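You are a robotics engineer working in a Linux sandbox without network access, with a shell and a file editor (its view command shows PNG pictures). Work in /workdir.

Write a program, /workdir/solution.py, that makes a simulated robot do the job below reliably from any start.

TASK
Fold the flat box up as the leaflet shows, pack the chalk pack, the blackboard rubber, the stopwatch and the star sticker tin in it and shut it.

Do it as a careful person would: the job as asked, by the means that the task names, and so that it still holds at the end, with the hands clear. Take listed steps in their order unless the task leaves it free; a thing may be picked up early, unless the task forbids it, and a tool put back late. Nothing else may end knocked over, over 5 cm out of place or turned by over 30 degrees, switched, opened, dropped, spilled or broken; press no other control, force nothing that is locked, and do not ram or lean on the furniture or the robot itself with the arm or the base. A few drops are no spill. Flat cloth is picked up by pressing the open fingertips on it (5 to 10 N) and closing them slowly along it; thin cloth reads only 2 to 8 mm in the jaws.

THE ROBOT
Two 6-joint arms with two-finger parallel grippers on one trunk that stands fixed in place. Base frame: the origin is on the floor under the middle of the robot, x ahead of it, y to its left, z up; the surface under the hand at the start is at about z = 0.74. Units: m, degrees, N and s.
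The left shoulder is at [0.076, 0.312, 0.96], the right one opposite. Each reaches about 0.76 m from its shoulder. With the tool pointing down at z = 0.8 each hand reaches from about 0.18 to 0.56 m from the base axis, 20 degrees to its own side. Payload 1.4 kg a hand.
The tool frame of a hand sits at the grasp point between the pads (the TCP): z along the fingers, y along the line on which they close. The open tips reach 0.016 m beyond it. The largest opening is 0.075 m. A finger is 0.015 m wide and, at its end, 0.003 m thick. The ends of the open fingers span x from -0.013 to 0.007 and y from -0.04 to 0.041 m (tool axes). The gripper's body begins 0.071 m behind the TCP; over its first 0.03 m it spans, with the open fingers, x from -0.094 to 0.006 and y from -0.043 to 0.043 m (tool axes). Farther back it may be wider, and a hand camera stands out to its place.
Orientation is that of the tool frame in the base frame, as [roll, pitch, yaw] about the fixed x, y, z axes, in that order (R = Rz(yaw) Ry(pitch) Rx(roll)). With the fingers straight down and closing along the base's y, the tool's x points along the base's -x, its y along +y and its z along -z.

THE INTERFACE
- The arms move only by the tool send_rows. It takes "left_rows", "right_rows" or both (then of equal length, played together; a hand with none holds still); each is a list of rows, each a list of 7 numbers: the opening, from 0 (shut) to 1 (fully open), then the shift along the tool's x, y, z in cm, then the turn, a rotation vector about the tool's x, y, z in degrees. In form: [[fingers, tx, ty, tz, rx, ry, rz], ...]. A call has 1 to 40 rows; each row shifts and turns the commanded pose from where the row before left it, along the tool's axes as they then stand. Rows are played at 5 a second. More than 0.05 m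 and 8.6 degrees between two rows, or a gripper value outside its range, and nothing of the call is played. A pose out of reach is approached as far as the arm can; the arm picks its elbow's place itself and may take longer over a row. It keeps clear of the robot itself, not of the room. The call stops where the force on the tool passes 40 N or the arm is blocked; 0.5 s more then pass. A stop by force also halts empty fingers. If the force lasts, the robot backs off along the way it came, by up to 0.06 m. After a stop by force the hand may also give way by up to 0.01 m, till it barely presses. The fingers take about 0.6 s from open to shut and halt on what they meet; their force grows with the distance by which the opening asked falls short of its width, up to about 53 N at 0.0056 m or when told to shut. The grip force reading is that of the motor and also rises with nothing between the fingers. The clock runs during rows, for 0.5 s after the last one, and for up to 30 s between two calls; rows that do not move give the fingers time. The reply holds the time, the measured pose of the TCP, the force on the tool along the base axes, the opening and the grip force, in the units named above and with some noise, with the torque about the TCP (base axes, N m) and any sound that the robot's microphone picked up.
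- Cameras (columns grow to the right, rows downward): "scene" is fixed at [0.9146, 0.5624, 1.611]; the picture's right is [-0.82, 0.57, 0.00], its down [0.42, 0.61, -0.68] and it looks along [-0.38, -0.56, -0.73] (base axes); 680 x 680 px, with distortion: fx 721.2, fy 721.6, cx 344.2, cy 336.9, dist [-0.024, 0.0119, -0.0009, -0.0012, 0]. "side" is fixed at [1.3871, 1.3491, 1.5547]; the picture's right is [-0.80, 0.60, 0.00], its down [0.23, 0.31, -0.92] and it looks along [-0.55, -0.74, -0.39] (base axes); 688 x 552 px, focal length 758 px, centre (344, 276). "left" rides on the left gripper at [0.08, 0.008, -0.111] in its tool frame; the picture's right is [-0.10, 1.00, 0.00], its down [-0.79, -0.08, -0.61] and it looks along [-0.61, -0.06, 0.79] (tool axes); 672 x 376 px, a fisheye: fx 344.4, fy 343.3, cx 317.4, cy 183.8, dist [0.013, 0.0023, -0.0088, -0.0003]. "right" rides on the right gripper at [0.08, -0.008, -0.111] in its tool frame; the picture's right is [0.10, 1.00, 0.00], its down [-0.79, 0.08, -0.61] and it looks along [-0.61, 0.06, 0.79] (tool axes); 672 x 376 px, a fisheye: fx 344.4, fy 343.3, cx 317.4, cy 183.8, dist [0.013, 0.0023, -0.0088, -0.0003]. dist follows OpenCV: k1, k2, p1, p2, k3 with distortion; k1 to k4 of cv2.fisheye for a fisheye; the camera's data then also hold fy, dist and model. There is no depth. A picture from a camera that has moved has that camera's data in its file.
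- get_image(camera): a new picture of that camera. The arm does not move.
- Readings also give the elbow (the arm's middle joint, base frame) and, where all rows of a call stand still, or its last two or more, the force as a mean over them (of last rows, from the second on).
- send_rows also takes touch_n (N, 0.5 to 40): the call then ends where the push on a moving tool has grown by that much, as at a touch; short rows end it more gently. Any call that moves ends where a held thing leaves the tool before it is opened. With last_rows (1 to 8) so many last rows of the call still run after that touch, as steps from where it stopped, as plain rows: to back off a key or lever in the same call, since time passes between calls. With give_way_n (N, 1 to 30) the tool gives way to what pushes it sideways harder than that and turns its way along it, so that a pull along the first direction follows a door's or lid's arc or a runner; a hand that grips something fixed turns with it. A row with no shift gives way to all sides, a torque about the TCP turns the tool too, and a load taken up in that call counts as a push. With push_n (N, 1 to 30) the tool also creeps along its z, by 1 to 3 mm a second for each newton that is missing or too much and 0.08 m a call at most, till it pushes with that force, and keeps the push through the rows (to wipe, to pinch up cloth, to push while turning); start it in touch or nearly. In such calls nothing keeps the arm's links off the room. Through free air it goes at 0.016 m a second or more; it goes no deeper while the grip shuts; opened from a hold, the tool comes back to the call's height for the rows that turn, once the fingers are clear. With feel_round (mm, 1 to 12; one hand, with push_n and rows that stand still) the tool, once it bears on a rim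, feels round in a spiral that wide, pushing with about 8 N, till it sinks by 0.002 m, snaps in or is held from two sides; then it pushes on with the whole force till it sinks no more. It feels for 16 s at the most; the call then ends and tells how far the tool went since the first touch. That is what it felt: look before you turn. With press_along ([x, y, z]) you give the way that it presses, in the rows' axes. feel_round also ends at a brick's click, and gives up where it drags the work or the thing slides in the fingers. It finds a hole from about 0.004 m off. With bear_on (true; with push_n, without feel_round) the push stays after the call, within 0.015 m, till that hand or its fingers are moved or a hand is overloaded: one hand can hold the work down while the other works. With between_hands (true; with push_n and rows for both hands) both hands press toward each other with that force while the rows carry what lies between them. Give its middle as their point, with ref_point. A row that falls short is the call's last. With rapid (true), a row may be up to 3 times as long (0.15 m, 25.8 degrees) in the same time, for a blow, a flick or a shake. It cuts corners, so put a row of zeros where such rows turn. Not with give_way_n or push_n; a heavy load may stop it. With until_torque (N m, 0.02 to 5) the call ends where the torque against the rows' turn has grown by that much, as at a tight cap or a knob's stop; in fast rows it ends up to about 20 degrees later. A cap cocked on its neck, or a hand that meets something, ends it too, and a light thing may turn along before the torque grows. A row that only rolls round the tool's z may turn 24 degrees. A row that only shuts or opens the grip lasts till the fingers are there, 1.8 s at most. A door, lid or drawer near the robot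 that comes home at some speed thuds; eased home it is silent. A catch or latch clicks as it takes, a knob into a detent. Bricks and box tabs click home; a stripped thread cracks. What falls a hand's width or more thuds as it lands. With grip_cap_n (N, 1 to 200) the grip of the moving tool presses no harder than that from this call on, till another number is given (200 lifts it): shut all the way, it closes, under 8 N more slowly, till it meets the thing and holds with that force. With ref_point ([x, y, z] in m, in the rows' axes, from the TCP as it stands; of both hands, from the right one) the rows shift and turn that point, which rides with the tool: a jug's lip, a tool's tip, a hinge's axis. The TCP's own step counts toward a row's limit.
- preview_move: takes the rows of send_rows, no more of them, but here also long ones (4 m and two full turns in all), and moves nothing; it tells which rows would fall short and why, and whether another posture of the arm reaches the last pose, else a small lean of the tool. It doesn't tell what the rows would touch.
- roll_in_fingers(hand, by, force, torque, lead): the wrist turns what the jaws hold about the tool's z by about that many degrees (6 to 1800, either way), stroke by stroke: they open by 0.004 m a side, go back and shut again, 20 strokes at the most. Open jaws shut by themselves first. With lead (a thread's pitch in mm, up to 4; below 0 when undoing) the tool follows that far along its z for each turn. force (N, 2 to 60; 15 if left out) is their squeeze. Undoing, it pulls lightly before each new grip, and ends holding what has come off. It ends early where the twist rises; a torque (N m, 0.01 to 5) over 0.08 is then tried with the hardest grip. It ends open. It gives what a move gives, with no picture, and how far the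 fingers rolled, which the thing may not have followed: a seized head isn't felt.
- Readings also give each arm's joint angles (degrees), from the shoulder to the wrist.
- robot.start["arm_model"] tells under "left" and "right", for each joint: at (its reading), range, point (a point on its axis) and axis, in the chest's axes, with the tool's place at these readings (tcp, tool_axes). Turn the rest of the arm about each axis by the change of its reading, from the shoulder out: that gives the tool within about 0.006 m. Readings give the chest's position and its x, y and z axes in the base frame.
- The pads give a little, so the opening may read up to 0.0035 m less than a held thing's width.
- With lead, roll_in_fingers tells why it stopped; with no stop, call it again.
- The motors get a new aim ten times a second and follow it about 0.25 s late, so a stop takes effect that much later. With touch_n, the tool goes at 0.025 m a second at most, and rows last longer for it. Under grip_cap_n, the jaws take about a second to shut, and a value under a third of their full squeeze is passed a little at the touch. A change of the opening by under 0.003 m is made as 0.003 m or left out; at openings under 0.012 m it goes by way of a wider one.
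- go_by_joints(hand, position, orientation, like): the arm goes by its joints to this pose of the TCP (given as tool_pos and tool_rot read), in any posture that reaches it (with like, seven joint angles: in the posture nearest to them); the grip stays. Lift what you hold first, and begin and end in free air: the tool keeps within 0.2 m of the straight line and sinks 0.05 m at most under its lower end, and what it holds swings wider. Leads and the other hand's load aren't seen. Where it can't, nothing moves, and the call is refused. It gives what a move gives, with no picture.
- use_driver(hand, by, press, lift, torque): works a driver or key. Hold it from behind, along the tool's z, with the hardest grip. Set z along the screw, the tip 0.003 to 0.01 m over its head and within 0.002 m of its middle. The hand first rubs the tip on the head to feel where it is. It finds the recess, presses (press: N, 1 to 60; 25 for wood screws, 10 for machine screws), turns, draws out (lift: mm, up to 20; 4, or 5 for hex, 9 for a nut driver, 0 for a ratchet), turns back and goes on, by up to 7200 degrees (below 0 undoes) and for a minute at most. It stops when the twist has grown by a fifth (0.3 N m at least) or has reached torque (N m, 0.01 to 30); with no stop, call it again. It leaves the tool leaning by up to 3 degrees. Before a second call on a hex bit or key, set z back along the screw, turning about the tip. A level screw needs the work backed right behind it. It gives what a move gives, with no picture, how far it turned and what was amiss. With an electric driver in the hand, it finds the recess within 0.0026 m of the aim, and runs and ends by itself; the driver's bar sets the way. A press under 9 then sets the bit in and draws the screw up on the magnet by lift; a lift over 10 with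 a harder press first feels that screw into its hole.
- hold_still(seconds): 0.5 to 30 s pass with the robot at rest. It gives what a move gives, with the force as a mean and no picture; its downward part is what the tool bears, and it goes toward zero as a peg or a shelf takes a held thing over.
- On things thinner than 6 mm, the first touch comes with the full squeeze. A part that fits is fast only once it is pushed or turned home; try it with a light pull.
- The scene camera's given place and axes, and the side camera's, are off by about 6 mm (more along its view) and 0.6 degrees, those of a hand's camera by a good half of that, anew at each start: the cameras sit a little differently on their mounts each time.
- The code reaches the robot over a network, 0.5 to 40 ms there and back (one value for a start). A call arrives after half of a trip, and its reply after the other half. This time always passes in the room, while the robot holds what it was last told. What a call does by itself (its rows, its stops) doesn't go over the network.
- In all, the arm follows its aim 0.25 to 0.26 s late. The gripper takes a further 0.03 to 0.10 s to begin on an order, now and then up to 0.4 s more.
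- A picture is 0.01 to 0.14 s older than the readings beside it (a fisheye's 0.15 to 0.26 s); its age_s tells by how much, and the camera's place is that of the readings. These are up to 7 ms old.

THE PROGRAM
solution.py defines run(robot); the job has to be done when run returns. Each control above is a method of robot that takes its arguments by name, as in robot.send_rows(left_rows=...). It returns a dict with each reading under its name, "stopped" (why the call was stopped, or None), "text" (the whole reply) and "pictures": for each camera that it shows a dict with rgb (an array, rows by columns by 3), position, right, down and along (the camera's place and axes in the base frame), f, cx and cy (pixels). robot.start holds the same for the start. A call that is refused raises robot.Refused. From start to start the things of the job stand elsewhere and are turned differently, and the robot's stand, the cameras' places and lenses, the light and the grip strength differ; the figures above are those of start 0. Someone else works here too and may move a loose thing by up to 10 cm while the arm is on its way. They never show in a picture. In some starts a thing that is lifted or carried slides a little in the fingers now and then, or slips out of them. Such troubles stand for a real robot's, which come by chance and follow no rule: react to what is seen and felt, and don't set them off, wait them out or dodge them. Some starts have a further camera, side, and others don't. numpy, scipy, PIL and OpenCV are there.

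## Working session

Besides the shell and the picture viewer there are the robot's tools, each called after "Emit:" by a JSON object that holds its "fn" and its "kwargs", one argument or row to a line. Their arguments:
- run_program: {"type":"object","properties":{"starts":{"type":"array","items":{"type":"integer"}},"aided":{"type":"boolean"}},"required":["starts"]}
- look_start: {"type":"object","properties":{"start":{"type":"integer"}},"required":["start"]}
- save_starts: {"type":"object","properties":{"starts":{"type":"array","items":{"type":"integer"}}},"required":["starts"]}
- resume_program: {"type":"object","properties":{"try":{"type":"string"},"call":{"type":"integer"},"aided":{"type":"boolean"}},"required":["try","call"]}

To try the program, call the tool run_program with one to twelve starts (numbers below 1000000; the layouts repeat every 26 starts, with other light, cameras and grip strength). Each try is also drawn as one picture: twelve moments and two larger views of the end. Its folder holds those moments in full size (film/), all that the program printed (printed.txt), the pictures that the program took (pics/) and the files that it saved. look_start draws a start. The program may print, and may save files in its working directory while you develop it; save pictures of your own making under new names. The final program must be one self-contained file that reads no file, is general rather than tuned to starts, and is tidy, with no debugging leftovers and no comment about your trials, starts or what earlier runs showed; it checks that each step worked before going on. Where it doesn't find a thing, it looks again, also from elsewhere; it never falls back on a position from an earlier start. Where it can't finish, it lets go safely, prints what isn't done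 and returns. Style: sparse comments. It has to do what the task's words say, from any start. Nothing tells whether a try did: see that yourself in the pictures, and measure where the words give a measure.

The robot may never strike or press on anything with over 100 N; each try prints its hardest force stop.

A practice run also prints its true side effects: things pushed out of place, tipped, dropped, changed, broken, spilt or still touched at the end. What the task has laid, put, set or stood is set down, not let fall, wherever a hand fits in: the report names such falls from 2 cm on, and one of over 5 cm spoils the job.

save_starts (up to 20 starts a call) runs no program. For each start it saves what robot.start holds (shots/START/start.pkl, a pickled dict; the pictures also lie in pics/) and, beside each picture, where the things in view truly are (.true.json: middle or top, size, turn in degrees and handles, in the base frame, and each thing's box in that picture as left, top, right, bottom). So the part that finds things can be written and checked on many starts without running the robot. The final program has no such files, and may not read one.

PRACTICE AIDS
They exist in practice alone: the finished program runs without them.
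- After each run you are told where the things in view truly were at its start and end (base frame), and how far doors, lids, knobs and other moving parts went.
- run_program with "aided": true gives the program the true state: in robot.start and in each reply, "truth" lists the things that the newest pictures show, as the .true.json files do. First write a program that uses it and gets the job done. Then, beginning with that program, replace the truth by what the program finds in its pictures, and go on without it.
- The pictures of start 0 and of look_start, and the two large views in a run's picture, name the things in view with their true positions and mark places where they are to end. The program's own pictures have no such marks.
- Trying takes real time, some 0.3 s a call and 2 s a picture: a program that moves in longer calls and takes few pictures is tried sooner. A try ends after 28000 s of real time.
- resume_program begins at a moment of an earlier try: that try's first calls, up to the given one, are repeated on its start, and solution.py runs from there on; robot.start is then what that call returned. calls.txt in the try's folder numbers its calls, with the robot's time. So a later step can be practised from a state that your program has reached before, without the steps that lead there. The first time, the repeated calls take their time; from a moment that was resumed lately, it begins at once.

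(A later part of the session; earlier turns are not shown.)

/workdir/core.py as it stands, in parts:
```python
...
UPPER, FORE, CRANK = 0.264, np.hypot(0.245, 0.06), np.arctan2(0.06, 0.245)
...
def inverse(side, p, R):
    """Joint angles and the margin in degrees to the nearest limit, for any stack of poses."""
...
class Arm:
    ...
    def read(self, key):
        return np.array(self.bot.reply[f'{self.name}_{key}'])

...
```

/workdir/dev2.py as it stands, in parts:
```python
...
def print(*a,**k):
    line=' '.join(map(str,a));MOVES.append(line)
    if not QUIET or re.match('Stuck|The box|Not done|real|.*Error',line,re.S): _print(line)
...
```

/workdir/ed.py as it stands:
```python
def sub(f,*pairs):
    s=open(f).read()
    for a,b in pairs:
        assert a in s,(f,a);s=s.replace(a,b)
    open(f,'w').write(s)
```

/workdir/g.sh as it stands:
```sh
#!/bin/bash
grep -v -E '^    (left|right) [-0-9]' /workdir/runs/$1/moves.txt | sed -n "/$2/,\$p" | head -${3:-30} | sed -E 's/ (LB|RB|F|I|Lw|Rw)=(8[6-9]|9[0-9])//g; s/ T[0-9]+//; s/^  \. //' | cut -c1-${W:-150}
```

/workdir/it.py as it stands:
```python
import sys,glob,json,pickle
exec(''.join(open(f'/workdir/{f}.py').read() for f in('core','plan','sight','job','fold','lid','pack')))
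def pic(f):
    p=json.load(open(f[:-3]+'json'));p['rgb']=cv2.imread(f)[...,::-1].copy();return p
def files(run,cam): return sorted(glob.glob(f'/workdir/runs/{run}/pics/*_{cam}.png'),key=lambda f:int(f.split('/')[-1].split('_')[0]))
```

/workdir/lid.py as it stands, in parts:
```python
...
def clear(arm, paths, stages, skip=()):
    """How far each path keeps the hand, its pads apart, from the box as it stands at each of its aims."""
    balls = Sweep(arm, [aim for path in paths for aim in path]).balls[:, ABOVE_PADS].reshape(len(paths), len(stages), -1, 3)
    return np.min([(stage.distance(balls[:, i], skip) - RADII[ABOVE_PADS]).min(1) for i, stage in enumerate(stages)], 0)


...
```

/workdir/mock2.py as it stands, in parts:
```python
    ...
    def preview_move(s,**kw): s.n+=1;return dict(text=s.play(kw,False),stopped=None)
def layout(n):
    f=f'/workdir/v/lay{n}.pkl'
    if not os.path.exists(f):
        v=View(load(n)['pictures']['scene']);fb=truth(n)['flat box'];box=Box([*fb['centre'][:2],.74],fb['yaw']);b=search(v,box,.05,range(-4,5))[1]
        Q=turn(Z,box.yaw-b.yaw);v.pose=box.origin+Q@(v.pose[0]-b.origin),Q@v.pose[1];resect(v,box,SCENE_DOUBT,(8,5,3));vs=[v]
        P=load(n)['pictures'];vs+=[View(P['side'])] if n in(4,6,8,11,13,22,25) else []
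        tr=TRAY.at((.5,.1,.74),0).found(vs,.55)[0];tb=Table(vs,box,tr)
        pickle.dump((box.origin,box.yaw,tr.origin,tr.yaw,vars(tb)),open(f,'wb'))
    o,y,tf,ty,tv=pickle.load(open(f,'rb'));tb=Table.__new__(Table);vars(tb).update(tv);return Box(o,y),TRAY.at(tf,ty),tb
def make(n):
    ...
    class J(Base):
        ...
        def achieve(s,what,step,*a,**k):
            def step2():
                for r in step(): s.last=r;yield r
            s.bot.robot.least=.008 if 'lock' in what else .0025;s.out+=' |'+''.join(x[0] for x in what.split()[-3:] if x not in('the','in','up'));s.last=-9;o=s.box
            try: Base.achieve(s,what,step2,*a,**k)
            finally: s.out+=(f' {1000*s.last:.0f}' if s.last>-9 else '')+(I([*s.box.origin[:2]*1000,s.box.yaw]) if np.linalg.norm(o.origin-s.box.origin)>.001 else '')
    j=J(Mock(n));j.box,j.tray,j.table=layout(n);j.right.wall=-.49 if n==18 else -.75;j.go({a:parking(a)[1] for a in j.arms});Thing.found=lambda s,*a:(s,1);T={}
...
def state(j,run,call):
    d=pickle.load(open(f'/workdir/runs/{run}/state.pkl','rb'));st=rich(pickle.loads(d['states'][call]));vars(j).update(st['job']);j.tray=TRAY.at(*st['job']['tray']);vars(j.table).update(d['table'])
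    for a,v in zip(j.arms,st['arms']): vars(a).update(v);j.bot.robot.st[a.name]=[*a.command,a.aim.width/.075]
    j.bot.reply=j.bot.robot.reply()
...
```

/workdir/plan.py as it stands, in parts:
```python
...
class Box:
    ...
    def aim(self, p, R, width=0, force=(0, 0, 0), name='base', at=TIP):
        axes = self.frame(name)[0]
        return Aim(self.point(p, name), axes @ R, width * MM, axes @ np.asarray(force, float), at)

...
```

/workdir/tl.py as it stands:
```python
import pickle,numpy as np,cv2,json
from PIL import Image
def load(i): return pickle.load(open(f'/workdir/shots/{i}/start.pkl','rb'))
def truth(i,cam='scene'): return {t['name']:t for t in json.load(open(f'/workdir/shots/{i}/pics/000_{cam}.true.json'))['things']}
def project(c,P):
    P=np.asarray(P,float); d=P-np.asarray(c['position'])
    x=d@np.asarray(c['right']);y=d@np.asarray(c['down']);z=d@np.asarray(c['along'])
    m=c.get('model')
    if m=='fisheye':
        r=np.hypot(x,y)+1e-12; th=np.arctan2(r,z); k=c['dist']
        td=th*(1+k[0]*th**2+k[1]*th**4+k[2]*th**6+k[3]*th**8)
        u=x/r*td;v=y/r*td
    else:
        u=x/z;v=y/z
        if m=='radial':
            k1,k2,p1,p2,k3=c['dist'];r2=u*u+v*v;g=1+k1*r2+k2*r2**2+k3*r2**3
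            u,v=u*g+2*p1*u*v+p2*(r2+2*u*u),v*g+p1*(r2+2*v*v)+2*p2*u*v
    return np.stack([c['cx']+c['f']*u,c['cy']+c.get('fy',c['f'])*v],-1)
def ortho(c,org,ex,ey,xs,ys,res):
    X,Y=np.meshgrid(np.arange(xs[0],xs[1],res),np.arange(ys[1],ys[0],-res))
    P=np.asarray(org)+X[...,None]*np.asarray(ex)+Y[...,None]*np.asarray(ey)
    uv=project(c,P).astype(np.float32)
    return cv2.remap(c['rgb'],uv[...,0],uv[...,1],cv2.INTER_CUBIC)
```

```bash
cd /workdir && cat core.py
```

```text
import copy
import heapq
import re
from collections import Counter
from contextlib import suppress
from itertools import islice, product

import numpy as np
import cv2
from scipy import ndimage
from scipy.optimize import least_squares
from scipy.spatial.transform import Rotation

X, Y, Z = np.eye(3)
MM = 0.001


def turn(axis, degrees):
    return spin(np.asarray(axis, float) * np.radians(degrees))


def spin(v):
    return cv2.Rodrigues(np.asarray(v, float))[0]


def unspin(R):
    return Rotation.from_matrix(R).as_rotvec()


def unit(v):
    return v / np.linalg.norm(v, axis=-1, keepdims=True)


def heading(degrees):
    return np.array([np.cos(np.radians(degrees)), np.sin(np.radians(degrees)), 0])


def wrap(degrees, period=360):
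    return (degrees + period / 2) % period - period / 2


def attitude(camera, lean=0, toward=0):
    """Fingers down, camera side at one azimuth, then the wrist leaning toward another."""
    upright = np.column_stack([heading(camera), heading(camera - 90), -Z])
    return turn(heading(toward + 90), lean) @ upright


# ---------------------------------------------------------------- arm model

LOW = np.radians([-148, -88, 2, -88, 2, -118])
HIGH = np.radians([173, 118, 175, 88, 178, 118])
UPPER, FORE, CRANK = 0.264, np.hypot(0.245, 0.06), np.arctan2(0.06, 0.245)
WRIST = np.array([0.044, 0, 0.1663])
STIFFNESS = np.array([80, 80, 80, 20, 12, 12.0])
BACKLASH = np.radians([0.2, 0.7, 0.5, 0.3, 0.35, 0.35])
TIP = np.array([0, 0, 0.0145])
SPAN = 0.075


def forward(side, q):
    """TCP, tool axes, and a point on and the axis of each joint; side is 1 for the left arm."""
    q = np.moveaxis(q, -1, 0)[..., None]
    out = X * np.cos(q[0]) - side * Y * np.sin(q[0])
    across = Y * np.cos(q[0]) + side * X * np.sin(q[0])

    def link(pitch):
        return out * np.cos(pitch) - Z * np.sin(pitch)

    base = 0 * out + [0.06, 0.3 * side, 0.96]
    shoulder = base + 0.02 * out
    elbow = shoulder + UPPER * link(q[1] - np.pi / 2)
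    knuckle = elbow + FORE * link(q[1] + q[2] - np.pi / 2 - CRANK)
    pitch = q[1] + q[2] + q[3] - np.pi / 2
    ahead, under = link(pitch), link(pitch + np.pi / 2)
    wrist = knuckle + 0.074 * ahead
    z = ahead * np.sin(q[4]) - side * across * np.cos(q[4])
    y = across * np.sin(q[4]) + side * ahead * np.cos(q[4])
    c, s = np.cos(q[5]), -side * np.sin(q[5])
    R = np.stack([c * under + s * y, c * y - s * under, z], -1)
    points = np.stack([base, shoulder, elbow, knuckle, wrist, wrist], -2)
    axes = np.stack([0 * out - side * Z, across, across, across, -side * under, -side * z], -2)
    return wrist + R @ WRIST, R, points, axes


def inverse(side, p, R):
    """Joint angles and the margin in degrees to the nearest limit, for any stack of poses."""
    d = p - R @ WRIST - [0.06, 0.3 * side, 0.96]
    azimuth = np.arctan2(d[..., 1], d[..., 0])
    out = np.stack([np.cos(azimuth), np.sin(azimuth), 0 * azimuth], -1)
    across = np.stack([-out[..., 1], out[..., 0], 0 * azimuth], -1)
    x, z = R[..., 0], R[..., 2]
    pitch = np.arctan2(-z[..., 2], (z * out).sum(-1))
    r = np.hypot(d[..., 0], d[..., 1]) - 0.02 - 0.074 * np.cos(pitch)
    h = d[..., 2] + 0.074 * np.sin(pitch)
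    cosine = (r * r + h * h - UPPER ** 2 - FORE ** 2) / (2 * UPPER * FORE)
    bend = np.arccos(np.clip(cosine, -1, 1))
    lift = np.arctan2(r, h) - np.arctan2(FORE * np.sin(bend), UPPER + FORE * np.cos(bend))
    under = -out * np.sin(pitch)[..., None] - Z * np.cos(pitch)[..., None]
    roll = np.arctan2((np.cross(z, under) * x).sum(-1), (under * x).sum(-1))
    q = np.stack([-side * azimuth, lift, bend + CRANK, pitch + np.pi / 2 - lift - bend - CRANK,
                  np.arccos(np.clip(-side * (z * across).sum(-1), -1, 1)), -side * roll], -1)
    margin = np.degrees(np.minimum(q - LOW, HIGH - q).min(-1))
    stretch = np.where(cosine < 1, np.degrees(bend) - 20, -20 - 200 * (cosine - 1))
    return q, np.minimum(margin, stretch)


def push_torques(side, q, point, force):
    _, _, points, axes = forward(side, q)
    return (np.cross(point[..., None, :] - points, force[..., None, :]) * axes).sum(-1)


def weight_torques(side, q):
    p, R, points, axes = forward(side, q)
    centres = np.concatenate([(points[..., 1:5, :] + points[..., 2:, :]) / 2, (p + R @ [-0.04, 0, -0.09])[..., None, :]], -2)
    levers = (np.cross(centres[..., None, :, :] - points[..., None, :], -Z) * axes[..., None, :]).sum(-1)
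    return np.triu(levers, -1) @ (9.81 * np.array([1.3, 1.0, 0.45, 0.4, 0.8]))


class GiveUp(Exception):
    pass


    """A step was cut short, or things were not as it took them to be."""


class Short(Again):
    """The robot would not go all the way."""


class Aim:
    """Where the tool's point `at` is to be, with the opening and the force to push with."""

    def __init__(self, p, R, width=0.0, force=(0, 0, 0), at=TIP):
        self.p, self.R, self.width = np.array(p, float), R, width
        self.force, self.at = np.array(force, float), np.array(at, float)

    @property
    def tcp(self):
        return self.p - self.R @ self.at

    def but(self, by=(0, 0, 0), **changes):
        fields = dict(vars(self), **changes)
        return Aim(**dict(fields, p=fields['p'] + np.asarray(by)))

    def toward(self, goal, step, degrees):
        start = self.tcp + self.R @ goal.at
        w = unspin(self.R.T @ goal.R)
        n = int(np.ceil(max(np.linalg.norm(goal.p - start) / step, np.degrees(np.linalg.norm(w)) / degrees,
                            np.linalg.norm(goal.force - self.force) / 6, 0.5)))
        return [Aim(start + (goal.p - start) * t, self.R @ spin(w * t), self.width + (goal.width - self.width) * t,
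                    self.force + (goal.force - self.force) * t, goal.at) for t in np.arange(1, n + 1) / n]


def camera_pose(picture):
    return np.array(picture['position']), np.column_stack([picture[k] for k in ('right', 'down', 'along')])


class Arm:
    def __init__(self, bot, name):
        self.bot, self.name = bot, name
        self.side = 1 if name == 'left' else -1
        self.busy, self.load = False, np.zeros((0, 3))  # the load's outline in the tool's axes
        self.wall = -0.49  # how far to the right the arm may go; more once the table is seen to go on there
        self.errors = np.zeros(18)  # joint offsets, the camera's shift and turn, the joints' sag per N m
        self.adopt(self.width)
        picture = bot.reply.get('pictures', {}).get(name)
        if picture:
            (p, R), (position, axes) = self.read_pose(), camera_pose(picture)
            self.mount = R.T @ (position - p), R.T @ axes

    def read(self, key):
        return np.array(self.bot.reply[f'{self.name}_{key}'])

    @property
    def width(self):
        return float(self.read('grip_width'))

    def read_pose(self):
        return self.read('tool_pos'), Rotation.from_euler('xyz', self.read('tool_rot'), degrees=True).as_matrix()

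    def joints(self):
        return inverse(self.side, *self.read_pose())[0]

    def offsets(self, q):
        return self.errors[:6] + self.errors[12:] * weight_torques(self.side, q)

    def pose(self):
        q = self.joints()
        return forward(self.side, q + self.offsets(q))[:2]

    def joints_of(self, camera):
        R = camera[1] @ self.mount[1].T
        return inverse(self.side, camera[0] - R @ self.mount[0], R)[0]

    def mounted(self, errors):
        return self.mount[0] + errors[6:9], spin(errors[9:12]) @ self.mount[1]

    def camera(self, q, errors):
        p, R = forward(self.side, q + errors[:6] + errors[12:] * weight_torques(self.side, q))[:2]
        position, axes = self.mounted(errors)
        return p + R @ position, R @ axes

    def tip(self, at=TIP):
        p, R = self.pose()
        return p + R @ at

    def adopt(self, width):
        """Take the measured pose as the commanded one, as the robot does after a stop."""
        self.q, self.slack, self.bias = self.joints(), np.zeros(6), np.zeros(6)
        self.command = self.read_pose()
        self.aim = Aim(self.tip(), self.pose()[1], width)

    def motor_joints(self, q):
        return q - self.offsets(q - self.errors[:6])

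    def command_for(self, aim):
        true = inverse(self.side, aim.tcp, aim.R)[0]
        q = self.motor_joints(true)
        self.slack = np.clip(self.slack + (q - self.q) / np.radians(0.25), -1, 1)
        self.q, self.aim = q, aim
        torques = push_torques(self.side, true, aim.p, aim.force)
        q = q + self.slack * BACKLASH + self.bias + torques / STIFFNESS
        return forward(self.side, q + np.clip(np.clip(q, LOW, HIGH) - q, -0.12, 0.12))[:2]

    def trace(self, aims, step, degrees):
        path = [self.aim]
        for aim in aims:
            path += path[-1].toward(aim, step, degrees)
        return path[1:]

    def move(self, *aims, **options):
        self.bot.move({self: aims}, **options)

    def follow(self, *aims, stride=2, most=8, **options):
        """Move in short calls, leaning against whatever holds the soft joints back, by up to `most` N."""
        cap = most * np.array([0.5, 0.5, 0.4, 0.25, 0.18, 0.06]) / STIFFNESS
        for i in range(0, len(aims), stride):
            self.move(*aims[i:i + stride], **options)
            self.bias = np.clip(self.bias + 0.7 * (self.q - self.joints()), -cap, cap)

    def relax(self):
        self.bias = np.zeros(6)


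class Bot:
    def __init__(self, robot):
        self.robot, self.reply, self.clicks = robot, robot.start, 0
        self.left, self.right = Arm(self, 'left'), Arm(self, 'right')

    def call(self, control, **arguments):
        reply = getattr(self.robot, control)(**arguments)
        self.clicks += ' '.join(re.findall('heard.*', reply['text'])).count('click')
        if 'left_tool_pos' in reply:
            self.reply = reply
        return reply

    def wait(self, seconds):
        while seconds >= 0.5:
            self.call('hold_still', seconds=float(min(seconds, 30)))
            seconds -= 30

    def rows(self, paths):
        """Per row, each arm's numbers and the state that they leave it in."""
        rows = []
        for i in range(max(map(len, paths.values()))):
            goals = {arm: arm.command_for(path[min(i, len(path) - 1)]) for arm, path in paths.items()}
            steps = {arm: (p - arm.command[0], unspin(arm.command[1].T @ R)) for arm, (p, R) in goals.items()}
            n = int(np.ceil(max(max(np.linalg.norm(d) / 0.048, np.linalg.norm(w) / 0.145, 1) for d, w in steps.values())))
            for _ in range(n):
                rows.append({})
                for arm, (d, w) in steps.items():
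                    p, R = arm.command
                    grip = float(np.clip(arm.aim.width / SPAN, 0, 1))
                    arm.command = p + d / n, R @ spin(w / n)
                    rows[-1][arm] = [grip, *(100 * R.T @ d / n).tolist(), *np.degrees(w / n).tolist()], dict(vars(arm))
        return rows

    def move(self, aims, step=0.02, degrees=6, persist=0, **options):
        """Play the paths together, as far as they are in reach; `persist` times, go on after a stop."""
        def named(rows):
            return {f'{arm.name}_rows': [row[arm][0] for row in rows] for arm in aims}

        played = {arm: (None, dict(vars(arm))) for arm in aims}
        rows = self.rows({arm: arm.trace(path, step, degrees) for arm, path in aims.items()})
        for i in range(0, len(rows), 40):
            part = rows[i:i + 40]
            text = self.call('preview_move', **named(part))['text']
            short = [int(n) for n in re.findall(r'fall short\D*(\d+)', text)]
            part = part[:max(min(short) - 1, 0)] if short else part
            if part:
                played = part[-1]
                stopped = self.call('send_rows', **named(part), **options)['stopped']
                if stopped:
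                    goals = {arm: [arm.aim] for arm in (self.left, self.right) if arm.busy or arm in aims}
                    for arm in self.left, self.right:
                        arm.adopt((played[arm][1]['aim'] if arm in aims else arm.aim).width)
                    if persist:
                        return self.move(goals, step, degrees, persist - 1, **options)
                    raise Again(stopped)
            if short:
                for arm in aims:
                    vars(arm).update(played[arm][1])
                raise Short(text)
```

```bash
cd /workdir && ls runs/088_start33; sed -n 128,134p runs/088_start33/calls.txt | cut -c1-200; f=$(ls runs/088_start33/pics/*.json | head -1); python - <<'E'
exec(open('/workdir/it.py').read())
for f in files('088_start33','left')[8:20]:
    p=json.load(open(f[:-3]+'json'));print(f.split('/')[-1],np.round(p['position'],3),list(p.keys()) if f.endswith('1_left.png') else '')
E
./g.sh 088_start47 'folding up the left side' 40 | cut -c1-170
```

```text
calls.txt
film
film.png
log.pkl
moves.txt
pics
printed.txt
solution.py
state.pkl
128 215.9 s send_rows
129 215.9 s preview_move
130 218.7 s send_rows
131 218.7 s preview_move
132 219.9 s send_rows
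133 219.9 s preview_move
134 220.9 s send_rows
049_left.png [ 0.372 -0.122  1.011] 
054_left.png [0.472 0.002 0.944] 
118_left.png [0.315 0.067 0.93 ] 
134_left.png [0.458 0.075 0.943] 
143_left.png [ 0.422 -0.057  0.941] 
168_left.png [ 0.429 -0.008  0.913] 
177_left.png [0.473 0.072 0.89 ] 
197_left.png [0.485 0.146 0.929] 
221_left.png [0.336 0.039 0.943] ['position', 'right', 'down', 'along', 'f', 'cx', 'cy', 'fy', 'dist', 'model', 'age_s']
229_left.png [ 0.411 -0.056  0.949] 
232_left.png [ 0.411 -0.056  0.949] 
258_left.png [0.438 0.009 0.984] 
folding up the left side at (385,-119,233)
#273 d(0,12)-0 RB=-16 |l (-169,-4,81) F(-1,8,0) w0
#275 d(0,12)-0 RB=-16 |r (52,28,77) F(5,-5,1) w0
  look v3 s0.70 (386,-119,-127) #282 t414 d(1,10)-1 RB=-32/-16
#284 d(1,10)-1 RB=-16 |l (-169,-5,81) F(-1,6,-1) w0
#286 d(1,10)-1 RB=-16 |r (52,27,77) F(3,-2,2) w0
#288 d(1,10)-1 RB=-16 |r (52,22,4) F(1,1,6) w0
#290 d(1,10)-1 RB=-16 |r (53,24,2) F(0,-1,17) w0
#292 d(1,10)-1 RB=-16 |l (-161,4,14) F(-1,1,2) w0 |r (53,24,2) F(0,-1,19) w0
#294 d(3,10)-0 Ls=134 RB=-16 |l (-69,-3,35) F(-4,-4,3) w0 |r (54,23,2) F(1,0,18) w0
#296 d(3,10)-0 Ls=138 LF=-6 LB=-7 RB=-16 |l (-65,-3,31) F(-5,-4,8) w0 |r (54,23,2) F(0,-1,18) w0
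#299 d(3,10)-0 Ls=143 LF=-18 LB=-17 RB=-16 |l (-62,-3,27) F(-6,-2,9) w0 |r (54,23,2) F(0,0,18) w0
#302 d(3,10)-0 Ls=146 LF=-26 LB=-26 RB=-16 |l (-60,-3,25) F(-6,-2,12) w0 |r (54,23,2) F(1,0,18) w0
#305 d(3,10)-0 Ls=150 LF=-38 LB=-38 RB=-16 |l (-57,-3,22) F(-7,-3,13) w0 |r (54,23,2) F(1,0,17) w0
#307 d(3,9)-0 Ls=160 LF=-77 LB=-77 RB=-16 |r (55,23,2) F(1,1,18) w0
#309 d(4,10)-0 Ls=83 LF=-44 LB=-44 RB=-16 |l (-114,1,94) F(0,-3,-3) w0 |r (55,23,2) F(0,1,19) w0
#311 d(3,9)-0 Ls=83 LF=-44 LB=-44 RB=-16 |r (52,22,73) F(-1,1,-2) w0
  look v3 s0.72 (385,-119,-126) #316 t471 d(2,11)-1 Ls=81/83 LF=-42/-44 LB=-45/-44 RB=-32/-16
#318 d(2,11)-1 RB=-16 |l (-147,-3,112) F(1,-6,-1) w0
#320 d(2,11)-1 RB=-16 |r (49,29,80) F(3,-3,1) w0
#324 d(2,11)-1 RB=-16 |r (51,24,4) F(2,-1,8) w0
#326 d(2,11)-1 RB=-16 |r (52,24,2) F(1,0,18) w0
#328 d(2,11)-1 RB=-16 |l (-144,7,44) F(0,1,2) w0 |r (52,24,2) F(0,0,17) w0
#330 d(2,11)-1 Ls=96 RB=-16 |l (-50,-8,28) F(0,-3,3) w0 |r (52,24,2) F(-1,1,18) w0
#332 d(2,11)-1 Ls=96 LF=-44 LB=-44 RB=-16 |l (-43,-20,4) F(0,2,2) w0 |r (52,24,2) F(1,0,18) w0
#335 d(2,11)-1 Ls=96 LF=-44 LB=-44 RB=-16 |l (-41,-21,3) F(-2,2,5) w0 |r (52,24,2) F(0,1,19) w0
#338 d(3,11)-1 Ls=96 LF=-44 LB=-44 RB=-16 |l (-40,-21,2) F(-3,3,9) w0 |r (52,24,2) F(-2,1,19) w0
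#341 d(3,11)-1 Ls=96 LF=-44 LB=-44 RB=-16 |l (-38,-22,1) F(-3,-1,12) w0 |r (52,24,2) F(-1,1,18) w0
#343 d(3,11)-1 Ls=96 LF=-44 LB=-44 RB=-16 |r (52,24,2) F(0,1,18) w0
#345 d(3,11)-1 Ls=83 LF=-44 LB=-44 RB=-16 |l (-117,3,97) F(0,-6,-3) w0 |r (52,24,2) F(0,1,18) w0
#347 d(3,11)-1 Ls=83 LF=-44 LB=-44 RB=-16 |r (51,23,73) F(1,1,-3) w0
#354 d(2,11)-1 Ls=83 LB=-44 RB=-16 |l (-411,-365,211) F(-4,3,0) w0
#356 d(2,11)-1 Ls=83 LB=-44 RB=-16 |r (135,76,204) F(-4,1,-1) w0
  look v3 s0.69 (385,-119,-127) #357 t545 d(3,11)-1 Ls=82/83 LF=-41/-44? LB=-45/-44 RB=-32/-16
#359 d(3,11)-1 RB=-16 |l (-147,43,119) F(2,-13,-2) w0
#361 d(3,11)-1 RB=-16 |r (50,78,75) F(5,-6,1) w0
#365 d(3,11)-1 RB=-16 |r (51,70,5) F(0,-2,7) w0
#367 d(3,11)-1 RB=-16 |r (51,71,3) F(-5,7,16) w0
#369 d(3,10)-1 RB=-16 |l (-141,49,45) F(1,-10,1) w0 |r (51,71,3) F(-4,4,16) w0
#371 d(3,10)-1 Ls=96 RB=-16 |l (-44,37,28) F(0,-2,1) w0 |r (52,71,3) F(-4,4,15) w0
```

```bash
cd /workdir && python - <<'E'
exec(open('/workdir/it.py').read())
for c in ('scene','left','right'): print(c,[int(f.split('/')[-1].split('_')[0]) for f in files('088_start47',c) if 330<int(f.split('/')[-1].split('_')[0])<400])
E
grep -h "Ls=" runs/08[678]*/moves.txt | grep look | grep LF= | grep -o "Ls=[0-9]*/[0-9]*" | cut -d/ -f2 | sort | uniq -c | paste -sd' '; grep -h "Rs=" runs/08[678]*/moves.txt | grep look | grep RF= | grep -o "Rs=[0-9]*/[0-9]*" | cut -d/ -f2 | sort | uniq -c | paste -sd' '; ls runs/088_start47/film
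```

```text
scene [347, 385, 394]
left [349, 357, 387]
right [351, 389]
      1 22       1 29       2 83       2 84       1 89      30 90      21 96
      1 87       8 88      10 89      31 90       1 91       3 92       2 94       1 95
00_0s.png
01_41s.png
02_82s.png
03_121s.png
04_158s.png
05_207s.png
06_290s.png
07_393s.png
08_495s.png
09_545s.png
10_613s.png
11_695s.png
```

```bash
cd /workdir && python - <<'E'
import cv2,numpy as np
a=cv2.imread('runs/088_start47/film/08_495s.png');print(a.shape)
b=cv2.imread('runs/088_start47/pics/349_left.png');c=cv2.imread('runs/088_start47/pics/357_left.png')
a=cv2.resize(a,(int(a.shape[1]*752/a.shape[0]),752))
cv2.imwrite('/tmp/a.png',np.hstack([a,np.vstack([b,c])]))
E
./g.sh 088_start42 'folding up the left side' 16 | cut -c1-170
```

```text
(400, 640, 3)
folding up the left side at (380,-122,230)
#195 d(-1,4)-0 |l (-170,40,73) F(2,-7,0) w0
#197 d(-1,4)-0 |r (51,78,74) F(5,-5,0) w0
#201 d(-1,4)+0 |r (53,69,5) F(2,-4,8) w0
#203 d(-1,4)+0 |r (54,71,2) F(-3,1,16) w0
#205 d(-1,4)-0 |l (-163,43,1) F(2,-5,2) w0 |r (54,71,2) F(-4,2,15) w0
#207 d(2,4)+1 Ls=135 LB=-3 |l (-78,38,25) F(-6,-9,5) w0 |r (55,70,2) F(-5,3,16) w0
#209 d(2,4)+1 Ls=138 LF=-5 LB=-5 |l (-76,38,23) F(-8,-6,10) w0 |r (55,70,2) F(-4,4,16) w0
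#212 d(2,4)+1 Ls=141 LF=-13 LB=-13 |l (-74,38,21) F(-6,-2,11) w0 |r (56,70,2) F(-5,3,16) w0
#215 d(2,4)+1 Ls=144 LF=-21 LB=-20 |l (-71,38,19) F(-8,-6,14) w0 |r (56,70,2) F(-5,4,16) w0
#218 d(3,3)+1 Ls=148 |l (-69,37,17) F(-9,-8,16) w0 |r (56,70,2) F(-3,3,16) w0
#220 d(6,3)+1 Ls=160 LF=-76 LB=-76 |r (59,69,2) F(-1,1,16) w0
#222 d(6,3)+1 Ls=96 LF=-43 LB=-43 |l (-119,44,84) F(0,-8,-2) w0 |r (59,68,2) F(-2,2,16) w0
#224 d(6,3)-0 Ls=96 LF=-43 LB=-43 |r (55,70,72) F(2,-2,-3) w0
  look v3 s0.76 (377,-124,-130) #229 t340 d(2,4)-0 Ls=94/96 LF=-38/-43 LB=-45/-43
folding in the right front ear at (377,-124,230)
```

View /tmp/a.png

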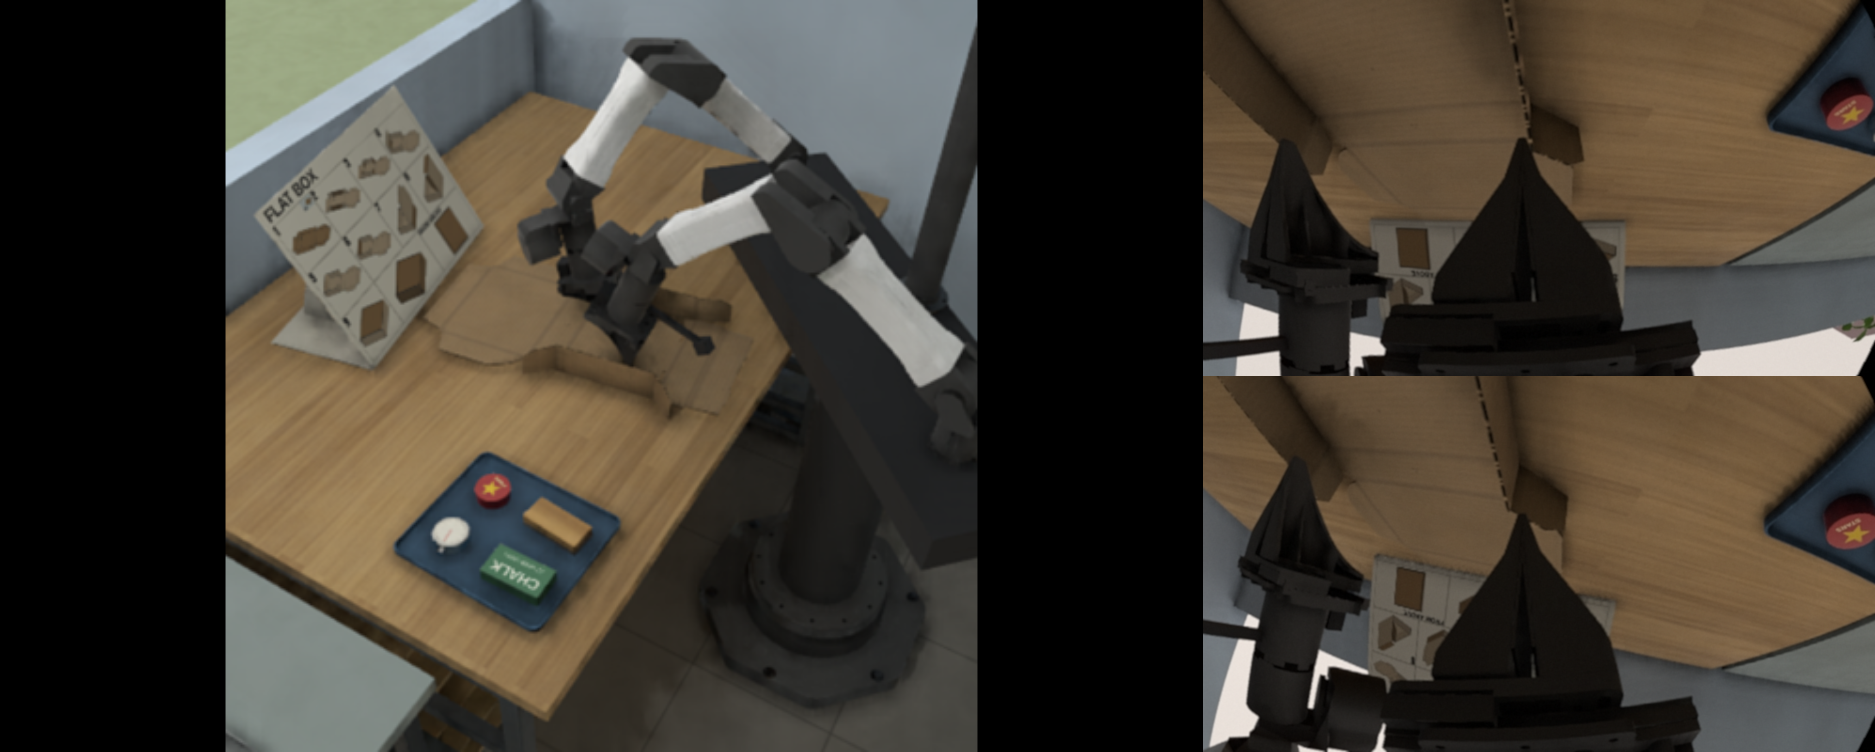

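```bash
cd /workdir && cat g.sh; for r in 087_start29 087_start39 087_start34 087_start38 088_start41 088_start42 088_start43 088_start44 088_start49 088_start51; do echo -n "$r: "; awk '/^packing/{p=1} /^shutting/{p=0} p' runs/$r/moves.txt | grep -E 'w(3[89]|4[0-9]|5[01])\b' | grep -oE '\|[lr] \([-0-9]+,[-0-9]+,[-0-9]+\)' | awk -F'[(,)]' '$4<30{printf "%s%s%s ", substr($1,2,1),($2<-110||$2>110?"P":"s"),$4}'; echo; done; ./g.sh 087_start29 'packing the chalk' 24 | cut -c1-150
```

```text
#!/bin/bash
grep -v -E '^    (left|right) [-0-9]' /workdir/runs/$1/moves.txt | sed -n "/$2/,\$p" | head -${3:-30} | sed -E 's/ (LB|RB|F|I|Lw|Rw)=(8[6-9]|9[0-9])//g; s/ T[0-9]+//; s/^  \. //' | cut -c1-${W:-150}
087_start29: lP20 ls29 ls20 lP13 ls26 ls14 lP18 ls29 ls18 lP16 lP18 lP18 lP19 ls19 
087_start39: lP18 ls28 ls21 lP17 ls27 ls21 lP15 lP17 ls18 lP13 ls29 ls15 
087_start34: lP18 ls22 lP18 ls29 ls21 lP17 ls29 ls18 lP13 ls26 ls15 
087_start38: lP19 ls21 lP20 ls28 ls22 lP14 ls16 lP15 ls17 
088_start41: lP21 ls25 lP17 ls27 ls22 lP13 ls29 ls14 lP11 ls27 ls14 
088_start42: lP22 ls22 lP21 ls22 lP18 ls18 lP13 ls28 ls14 
088_start43: lP19 ls19 lP14 ls28 ls15 rP17 rs27 rs15 rP19 rs26 rs15 
088_start44: lP19 ls19 lP18 ls27 ls18 lP13 ls27 ls13 lP14 ls27 ls14 
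088_start49: lP22 ls23 lP16 ls29 ls18 lP14 ls14 lP14 ls29 ls15 
088_start51: lP20 ls24 lP18 ls29 ls21 lP21 ls23 lP23 ls25 
packing the chalk pack at (353,-94,247)
#987 d(6,1)-0 Rw=70 |l (-339,-130,204) F(-1,3,0) w51
#989 d(6,1)-0 Rw=70 |r (315,112,205) F(0,2,1) w30
    chalk pack 0.85
    chalk pack 12 10
#992 d(6,1)-0 Lw=70 Rw=70 |l (-269,70,90) F(0,-13,0) w68
#994 d(6,1)-0 Lw=70 Rw=70 |r (315,112,205) F(0,2,1) w30
    chalk pack 0.76
#998 d(6,1)-0 Lw=70 Rw=70 |l (-268,81,63) F(1,-4,1) w68
#1000 d(6,1)-0 Lw=70 Rw=70 |l (-268,89,17) F(0,-7,1) w68
#1002 d(6,1)-0 Lw=70 Rw=70 |l (-267,89,16) F(0,-7,1) w48
#1004 d(6,1)-0 Lw=70 Rw=70 |l (-268,88,80) F(0,6,0) w30 STOP 6 (left hand): the held thing left the tool; 
    stopped in row 6 (left hand): the held thing left the tool; the commanded pose is now the measured one
#1006 d(6,1)-0 Lw=70 Rw=70 |l (-267,78,115) F(0,7,-2) w42
#1008 d(6,1)-0 Lw=70 Rw=70 |l (-268,79,138) F(0,-11,-2) w42
  look v3 s0.76 (353,-94,-113) #1013 t1450 d(7,0)-0 Lw=74/70 Rw=74/70
#1015 d(7,0)-0 Rw=70 |l (-342,-133,203) F(0,7,3) w42
#1017 d(7,0)-0 Rw=70 |r (316,113,202) F(-2,-6,-3) w30
    chalk pack 0.87
    chalk pack 13 10
#1020 d(7,0)-0 Lw=70 Rw=70 |l (-267,66,91) F(0,-13,-1) w68
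#1022 d(7,0)-0 Lw=70 Rw=70 |r (316,114,203) F(-1,-2,-2) w30
    chalk pack 0.76
#1026 d(7,0)-0 Lw=70 Rw=70 |l (-266,75,64) F(0,3,2) w68
```

```bash
cd /workdir && export OMP_NUM_THREADS=1 OPENBLAS_NUM_THREADS=1 && cat lid.py && sed -n '80,120p' mock2.py
```

```text
# ---------------------------------------------------------------- back wall and lid

BACK_PLACE = (0.388, -0.12, -124)
FLAP_PLACES = {'right wing': (0.37, -0.115, -128), 'tuck': (0.365, -0.1, -154), 'left wing': (0.362, -0.088, -82)}
LAST_PLACE = (0.355, -0.095, -113)
POISED, BENT, NEARLY_SHUT = 116, 130, 157  # angles of the lid from the table
WINGS_IN = {'back': (91, 0), 'left wing': (88, 0), 'right wing': (88, 0)}
SHUT = {**WINGS_IN, 'lid': (91, 0), 'tuck': (100, 0)}
AJAR = {**WINGS_IN, 'lid': (72, 8), 'tuck': (100, 0)}
OPEN = {'back': (52, 15), 'lid': (32, 15), 'tuck': (100, 10), 'left wing': (72, 8), 'right wing': (72, 8)}


def swung(box, angle, share=0.77):
    """The box with its lid at this angle from the table; the back wall takes a share of the change till it is upright."""
    back = min(90, box.angles['back'] + (angle - swing(box)) * share)
    return box.folded({'back': back, 'lid': angle - back})


def clear(arm, paths, stages, skip=()):
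    """How far each path keeps the hand, its pads apart, from the box as it stands at each of its aims."""
    balls = Sweep(arm, [aim for path in paths for aim in path]).balls[:, ABOVE_PADS].reshape(len(paths), len(stages), -1, 3)
    return np.min([(stage.distance(balls[:, i], skip) - RADII[ABOVE_PADS]).min(1) for i, stage in enumerate(stages)], 0)


def astride(box, first_lean, last_lean):
    """The right hand astride the lid's edge: one fingertip behind the lid, the other so far out and ahead of it."""
    def at(angle, out=52, ahead=30, force=(0, 0, 0)):
        lean, width = np.interp(angle, [60, 115], [first_lean, last_lean]), np.hypot(out, ahead) * MM
        R = box.R @ turn(Y, 12) @ turn(X, lean) @ attitude(180 + np.degrees(np.arctan2(out, ahead)))
        down = -box.R @ rising(max(angle, 90 + lean), Y)[0] * 0.056
        return Aim(swung(box, angle).point((68, 298.5, 0), 'lid') + down, R, width, box.R @ force, TIP + (0.007, width / 2, 0))
    return at


def on_left_wing(box, flip, out, lean):
    """The left hand's shut fingertips on the outer face of the left wing."""
    def at(angle, wing, force=0):
        z = box.R @ unit(np.r_[np.tan(np.radians([out, lean])), -1])
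        x = unit(np.cross(box.R @ X, z)) * flip
        tip = swung(box, angle).folded({'left wing': wing}).point((-117, 250, -2.5), 'left wing')
        return Aim(tip, np.column_stack([x, np.cross(z, x), z]), 0, box.R @ X * force)
    return at


class Lidder(Folder):
    def with_front_held(self, options, stages):
        return self.teamwork(options, lambda arm, worker, _: self.front_holder(arm, worker, stages))

    def raise_back(self):
        """Lift the box by its front to get a finger under a wing, and fold up the back wall with the lid."""
        box = self.box
        ups = [box.folded({'back': min(a, 90), 'lid': max(a - 90, 0)}) for a in np.linspace(min(swing(box) + 23, 50), 115, 9)]
        downs = [box.folded({'back': back, 'lid': 13}) for back in (90, 70, 50, 37)]

        def plan(y, lean, trail):
            def at(stage, force=0):
                z = box.R @ attitude(0, lean, np.interp(swing(stage), [65, 115], [0, trail]))[:, 2]
                _, along, inward = stage.frame('lid')[0].T
                across = unit(np.cross(along, z))
                tip = stage.point((138, y, 0), 'lid') + 0.04 * (z - max(z @ inward, 0) * inward)
                return Aim(tip, np.column_stack([np.cross(across, z), across, z]), SPAN, force * across, TIP - Y * SPAN / 2)

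            up = [at(ups[0])] + [at(stage, 3) for stage in ups]
            down = [at(stage, force) for stage, force in zip(downs, (1.5, 1, 0, 0))]
            return up[0].but(box.R @ X * 0.042), up, down + [backed(down[-1], 0.07)]

        options = []
        for y, lean, trail in product((210, 240), (48, 42), (0, 15, 30)):
            beside, up, down = parts = plan(y, lean, trail)
            gap = clear(self.right, [up[1:]], ups, ['right wing'])[0]
            options.append((self.right, [beside, *up[1::2], down[-1]], max(-gap, 0) + 4e-4 * (48 - lean) + 1e-4 * trail, parts))
        room, arm, (beside, up, down), grip = self.with_front_held(options, [ups[-2]])
        yield room
        self.approach({self.left: backed(grip, 0.05), arm: beside.but(0.05 * Z)})
        take(self.left, grip)
        arm.move(beside)
        held = slack(self.left.aim)
        self.left.move(about(held, box.point((0, -86.5, 0)), box.R @ X, 8).but(0.03 * Z))
        arm.move(up[0])
        self.expect({'back': (40, 25), 'lid': (12, 10)})
        self.left.move(held, held.but(force=-12 * Z))
        arm.move(*up)
        self.bot.wait(8)
        arm.move(*down)
        let_go(self.left)

    def fold_flap(self, name):
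        """Take a wing or the tuck flap by its faces and bend it well over, swinging the lid where that makes room."""
        box, now, out = self.box, self.box.angles[name], PANELS[name][1]
        arm = self.left if 'left' in name else self.right
        if name == 'tuck':
            spots, along, slants, swings = [(-20, 318), (20, 318)], X, range(30, 106, 15), (-20, 0, 20)
        else:
            spots, along, slants, swings = [(117 * out[0], y) for y in (225, 250)], Y, (40, 55, 70, 90), (0, 20, 40)
        grips = []
        for spot, slant, flip in product(spots, slants, (1, -1)):
            z = -heading(slant)[:2] @ [along, out]
            grips.append(((*spot, MID), np.column_stack([np.cross(flip * Z, z), flip * Z, z])))
        options = []
        for top, change in product((136, 128, 119), swings):
            stages = [swung(box, swing(box) + change * t, 0.7).folded({name: now + (top - now) * t}) for t in np.linspace(0, 1, 6)]
            stages.append(box.folded({name: SET * top}))
            paths = [[stage.aim(*grip, name=name) for stage in stages] for grip in grips]
            for grip, path, gap in zip(grips, paths, clear(arm, paths, stages, [name])):
                cost = 5e-5 * abs(change) + 4e-4 * (136 - top) + 2 * max(-0.001 - gap, 0)
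                ends = [backed(path[i], 0.035, width=0.05) for i in (0, -1)]
                options.append((arm, path[::2] + path[5:6] + ends, cost, (grip, top, change)))
        room, _, (grip, top, change), hold = self.with_front_held(options, [swung(box, swing(box) + max(swings))])
        yield room

        def at(angle, share):
            return swung(box, swing(box) + change * share, 0.7).folded({name: angle}).aim(*grip, name=name)

        first = at(now, 0).but(width=0.05)
        self.approach({arm: backed(first, 0.035), self.other(arm): backed(hold, 0.05)})
        take(self.other(arm), hold, 6)
        self.expect({name: (now, 20), 'back': (box.angles['back'], 8), 'lid': (box.angles['lid'], 6)})
        take(arm, first)
        self.expect({name: (SET * top, 45), 'back': (box.angles['back'], 8), 'lid': (box.angles['lid'], 6)})
        arm.move(*[at(now + (top - now) * t, t) for t in np.linspace(0, 1, 16)])
        self.bot.wait(20)
        arm.move(*[at(top * (SET + (1 - SET) * t), t) for t in np.linspace(1, 0, 7)])
        let_go(arm, 40, 0.035)
        let_go(self.other(arm))

    def crease_tuck(self):
        """Push the flap down between the open fingers and pinch it flat on the lid, so that it will pass the front wall."""
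        box, start, now = self.box, swing(self.box), self.box.angles['tuck']

        def plan(camera, x, top, slant):
            R = box.R @ turn(X, top - 90) @ attitude(camera, slant, 180)

            def at(angle, tuck, radius, behind=25):
                stage = swung(box, angle)
                _, along, inward = stage.frame('lid')[0].T
                c, s = heading(tuck)[:2] * radius * MM
                width = s + behind * MM
                tip = stage.point((x, 300, MID), 'lid') + c * along + s * inward
                return Aim(tip, R, width, at=TIP + np.sign(inward @ R[:, 1]) * Y * width / 2)

            down = [backed(at(start, now, 25), 0.03), at(start, now, 25), at(start + 1, now + 14, 25),
                    at(top, max(now + 20, 108), 27), at(top, 128, 34, 12), at(top, 142, 41, 5), at(top, 158, 48, 4)]
            pinch = at(top, 180, 48, 0)
            away = [at(angle, 180, depth).but(width=0.07, at=TIP - np.sign(down[0].at[1]) * Y * 0.03)
                    for angle, depth in ((top - 8, 40), (start + 4, 20), (start + 4, -20))]
            return down, pinch, away

        options = []
        for camera, x, top, slant in product((0, 180), (-40, 0, 40), (62, 70, 78), (-15, 0, 15, 30)):
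            down, pinch, away = parts = plan(camera, x, top, slant)
            options.append((self.right, down[::2] + away, 5e-4 * (top - 62) + 1e-4 * abs(slant), parts))
        room, arm, (down, pinch, away), hold = self.with_front_held(options, [swung(box, 85)])
        yield room
        self.approach({arm: down[0], self.left: backed(hold, 0.05)})
        take(self.left, hold, 6)
        self.expect({'tuck': (100, 30), 'back': (41, 12), 'lid': (18, 12)})
        for aim in down[1:]:
            arm.move(aim, step=0.008)
        arm.move(*widths(pinch, 14, 7, 0, 0, 0), grip_cap_n=200)
        self.bot.wait(15)
        arm.move(*widths(pinch, 20, 40, 60), *away)
        let_go(self.left)

    def shut_lid(self):
        """Push the lid over with a fingertip while two others keep its wings in, and press it home."""
        box, left, right, start = self.box, self.left, self.right, swing(self.box)
        options = []
        for first_lean, last_lean in product((0, 12, 24), (0, 10)):
            push = astride(box, first_lean, last_lean)
            late = [push(POISED, 29, 34), push(NEARLY_SHUT, 29, 40), push(182, 52, 0, -20 * Z)]
            early = [push(start - 6).but(HOVER), push(start - 6), push(90), push(BENT)]
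            room = min(margins(right, [late], self.around)[0], 0.02)
            options.append((right, early, 1e-4 * (first_lean + 2 * last_lean) - room, (push, late, room)))
        if start > BENT:
            push, _, room = min(options, key=lambda option: option[2])[3]
            yield room
            self.approach({right: push(start - 10, 52, 0).but(0.03 * Z)})
            return self.press_home(push)
        held_room, _, (push, late, room), stop = self.teamwork(options, lambda arm, worker, _: self.backstop(arm, worker))
        wings = [on_left_wing(box, *choice) for choice in product((1, -1), (15, 25), (0, 15, 30))]
        paths = [[wing(POISED, 74).but(-0.035 * box.R @ X), wing(POISED, 92, 4), wing(NEARLY_SHUT, 92, 4)] for wing in wings]
        rooms = np.minimum(margins(left, paths, self.around, Sweep(right, late[:2])), 0.02)
        best = np.argmax(rooms - [1.5e-4 * lean_of(path[0]) for path in paths] + self.whims(len(paths)))
        yield min(held_room, room, rooms[best])
        self.approach({right: push(start - 6).but(HOVER), left: backed(stop, 0.04)})
        self.bot.move({left: [stop], right: [push(start - 6)]})
        self.expect(OPEN)
        try:
            self.bend_lid(push, start)
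            self.go({left: paths[best][0]})
            self.swing_over(push, wings[best])
        except Again:
            self.draw_back(push)
            raise
        self.press_home(push)

    def backstop(self, arm, worker):
        """Where shut fingertips before the front wall keep the box from sliding while the lid comes over, and their room."""
        stops = [self.box.aim((x, -95, 22), attitude(camera, lean, toward))
                 for x, camera, lean, toward in product((0, 30), range(0, 360, 30), (25, 35, 45), (-100, -125, -150))]
        room = margins(arm, [[stop, backed(stop, 0.04)] for stop in stops], self.around, worker)
        sweep = Sweep(arm, stops)
        room = np.min([room, sweep.gap_from(self.box, ABOVE_PADS) + 0.012]
                      + [sweep.gap_from(swung(self.box, a), skip=FRONT) - 0.004 for a in (110, 120, BENT)], 0)
        best = np.argmax(np.minimum(room, 0.02) - [1e-4 * lean_of(stop) for stop in stops])
        return stops[best], room[best]

    def lid_angle(self):
        """The lid's angle from the table, by the fingertip behind it."""
        _, y, z = self.box.local(self.right.tip(self.right.aim.at))
        return np.degrees(np.arctan2(z - 50, y - 88))

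    def bend_lid(self, push, start):
        """Crease the lid while the box can't slide, so that it takes little force from then on."""
        self.right.busy = True
        self.right.move(*[push(a, force=a / 45 * rising(a, Y)[1]) for a in np.linspace(start, BENT, 8)], step=0.015)
        self.bot.wait(8)
        self.right.move(push(POISED))
        self.box = swung(self.box, POISED)
        self.left.move(backed(self.left.aim, 0.04))

    def swing_over(self, push, wing):
        left, right, inward = self.left, self.right, -self.box.R @ X
        self.bot.move({right: [push(POISED, 40, 32)], left: [wing(POISED, 74)]})
        for a in range(POISED, 183, 7):
            ahead, force = np.interp(a, [POISED, NEARLY_SHUT], [32, 40]), 2 * rising(a, Y)[1] * (a > POISED) - 3.5 * X - Z
            self.bot.move({right: [push(a, 29, ahead, force)], left: [wing(min(a, self.lid_angle() + 7, NEARLY_SHUT), 95, 4.5)]}, persist=2)
            if self.lid_angle() > NEARLY_SHUT - 5:
                self.bot.move({right: [push(NEARLY_SHUT + 3, 40, 36, -3 * Z), push(NEARLY_SHUT + 5, 52, 0, -4 * Z)],
                               left: [slack(left.aim).but(0.03 * inward), slack(left.aim).but(0.06 * inward + 0.02 * Z)]}, persist=2)
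                return
        raise Again('the lid jams')

    def draw_back(self, push):
        """Let the lid swing open against the fingertip."""
        self.left.move(slack(self.left.aim).but(self.box.R @ [-0.025, -0.01, 0.01]), persist=1)
        self.right.move(*[push(a) for a in np.linspace(min(self.lid_angle(), NEARLY_SHUT), 45, 8)], push(45).but(HOVER), persist=1)
        self.right.busy = False
        self.expect(OPEN)

    def press_home(self, push):
        self.expect(SHUT, AJAR, OPEN)
        for a, weight in ((166, 5), (171, 8), (176, 12), (182, 20)):
            self.right.move(push(a, 52, 0, -weight * Z), step=0.004, persist=1)
        self.bot.wait(15)
        self.right.move(*lift_off(self.right))

    def lid_flaps(self):
        self.achieve('folding up the back wall', self.raise_back, lambda now: now['back'] + now['lid'] > 42, BACK_PLACE)
        for name, place in FLAP_PLACES.items():
            self.achieve(f'folding in the {name}', lambda: self.fold_flap(name), lambda now: now[name] > 63, place)
            if name == 'tuck':
                self.achieve('creasing the tuck', self.crease_tuck, lambda now: now['tuck'] > 97, place)

    def close(self):
        self.achieve('shutting the lid', self.shut_lid, lambda now: now['back'] + now['lid'] > 176.5, LAST_PLACE, 5)
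    if isinstance(x,dict): return {k:rich(v) for k,v in x.items()}
    if isinstance(x,list): return [rich(v) for v in x]
    return x
def state(j,run,call):
    d=pickle.load(open(f'/workdir/runs/{run}/state.pkl','rb'));st=rich(pickle.loads(d['states'][call]));vars(j).update(st['job']);j.tray=TRAY.at(*st['job']['tray']);vars(j.table).update(d['table'])
    for a,v in zip(j.arms,st['arms']): vars(a).update(v);j.bot.robot.st[a.name]=[*a.command,a.aim.width/.075]
    j.bot.reply=j.bot.robot.reply()
def one(n):
    t0=time.time();j=make(n)
    try: exec(sys.argv[1],dict(globals(),j=j,n=n))
    except (GiveUp,Again) as e: j.out+=f' GIVEUP {e}'
    except Exception: j.out+=traceback.format_exc()[-400:]
    return f'{n}:{j.out} [{j.bot.robot.n}c {j.evals}e {time.time()-t0:.0f}s]'
if __name__=='__main__':
    with Pool(2) as p:
        for r in p.imap(one,[int(a) for a in sys.argv[2:]] or range(26)): print(r,flush=True)
```

```bash
cd /workdir && export OMP_NUM_THREADS=1 OPENBLAS_NUM_THREADS=1 && python - <<'E'
from ed import sub
sub('mock2.py',("def layout(n):","""BENDS=[];_cf=Arm.command_for
def _cf2(s,aim):
    q,m=inverse(s.side,aim.tcp,aim.R);b=np.degrees(q[2]-CRANK);BENDS.append((b if b>.1 else m+20,s.name[0]));return _cf(s,aim)
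Arm.command_for=_cf2
def layout(n):"""),
("            finally: s.out+=(f'","            finally: s.out+=(' B%.0f%s'%min(BENDS) if BENDS and min(BENDS)[0]<19 else '');BENDS.clear();s.out+=(f'"))
E
for a in "088_start33 112 7" "088_start33 143 7" "088_start47 84 21" "088_start47 211 21" "088_start42 112 16"; do set -- $a; python - <<E
import pickle
print(sorted(pickle.load(open('/workdir/runs/$1/state.pkl','rb'))['states'])[:8])
E
python mock2.py "state(j,'$1',$2);BENDS.clear();[0 for _ in j.lift_blank()];j.out+=str([min(b for b in BENDS if b[1]==h) for h in 'lr'])" $3 2>&1 | tail -1| cut -c1-200; done
```

```text
[84, 112, 143, 170, 193, 204, 229, 252]
 [5c 0e 0s]
[84, 112, 143, 170, 193, 204, 229, 252]
7:[(np.float64(15.968501661618056), 'l'), (np.float64(91.4356021153478), 'r')] [22c 0e 1s]
[84, 133, 156, 188, 211, 235, 271, 282]
 [5c 0e 0s]
[84, 133, 156, 188, 211, 235, 271, 282]
21:[(np.float64(33.65912388737091), 'l'), (np.float64(76.00384992817573), 'r')] [22c 0e 1s]
[84, 112, 140, 157, 193, 229, 246, 279]
 [5c 0e 0s]
```

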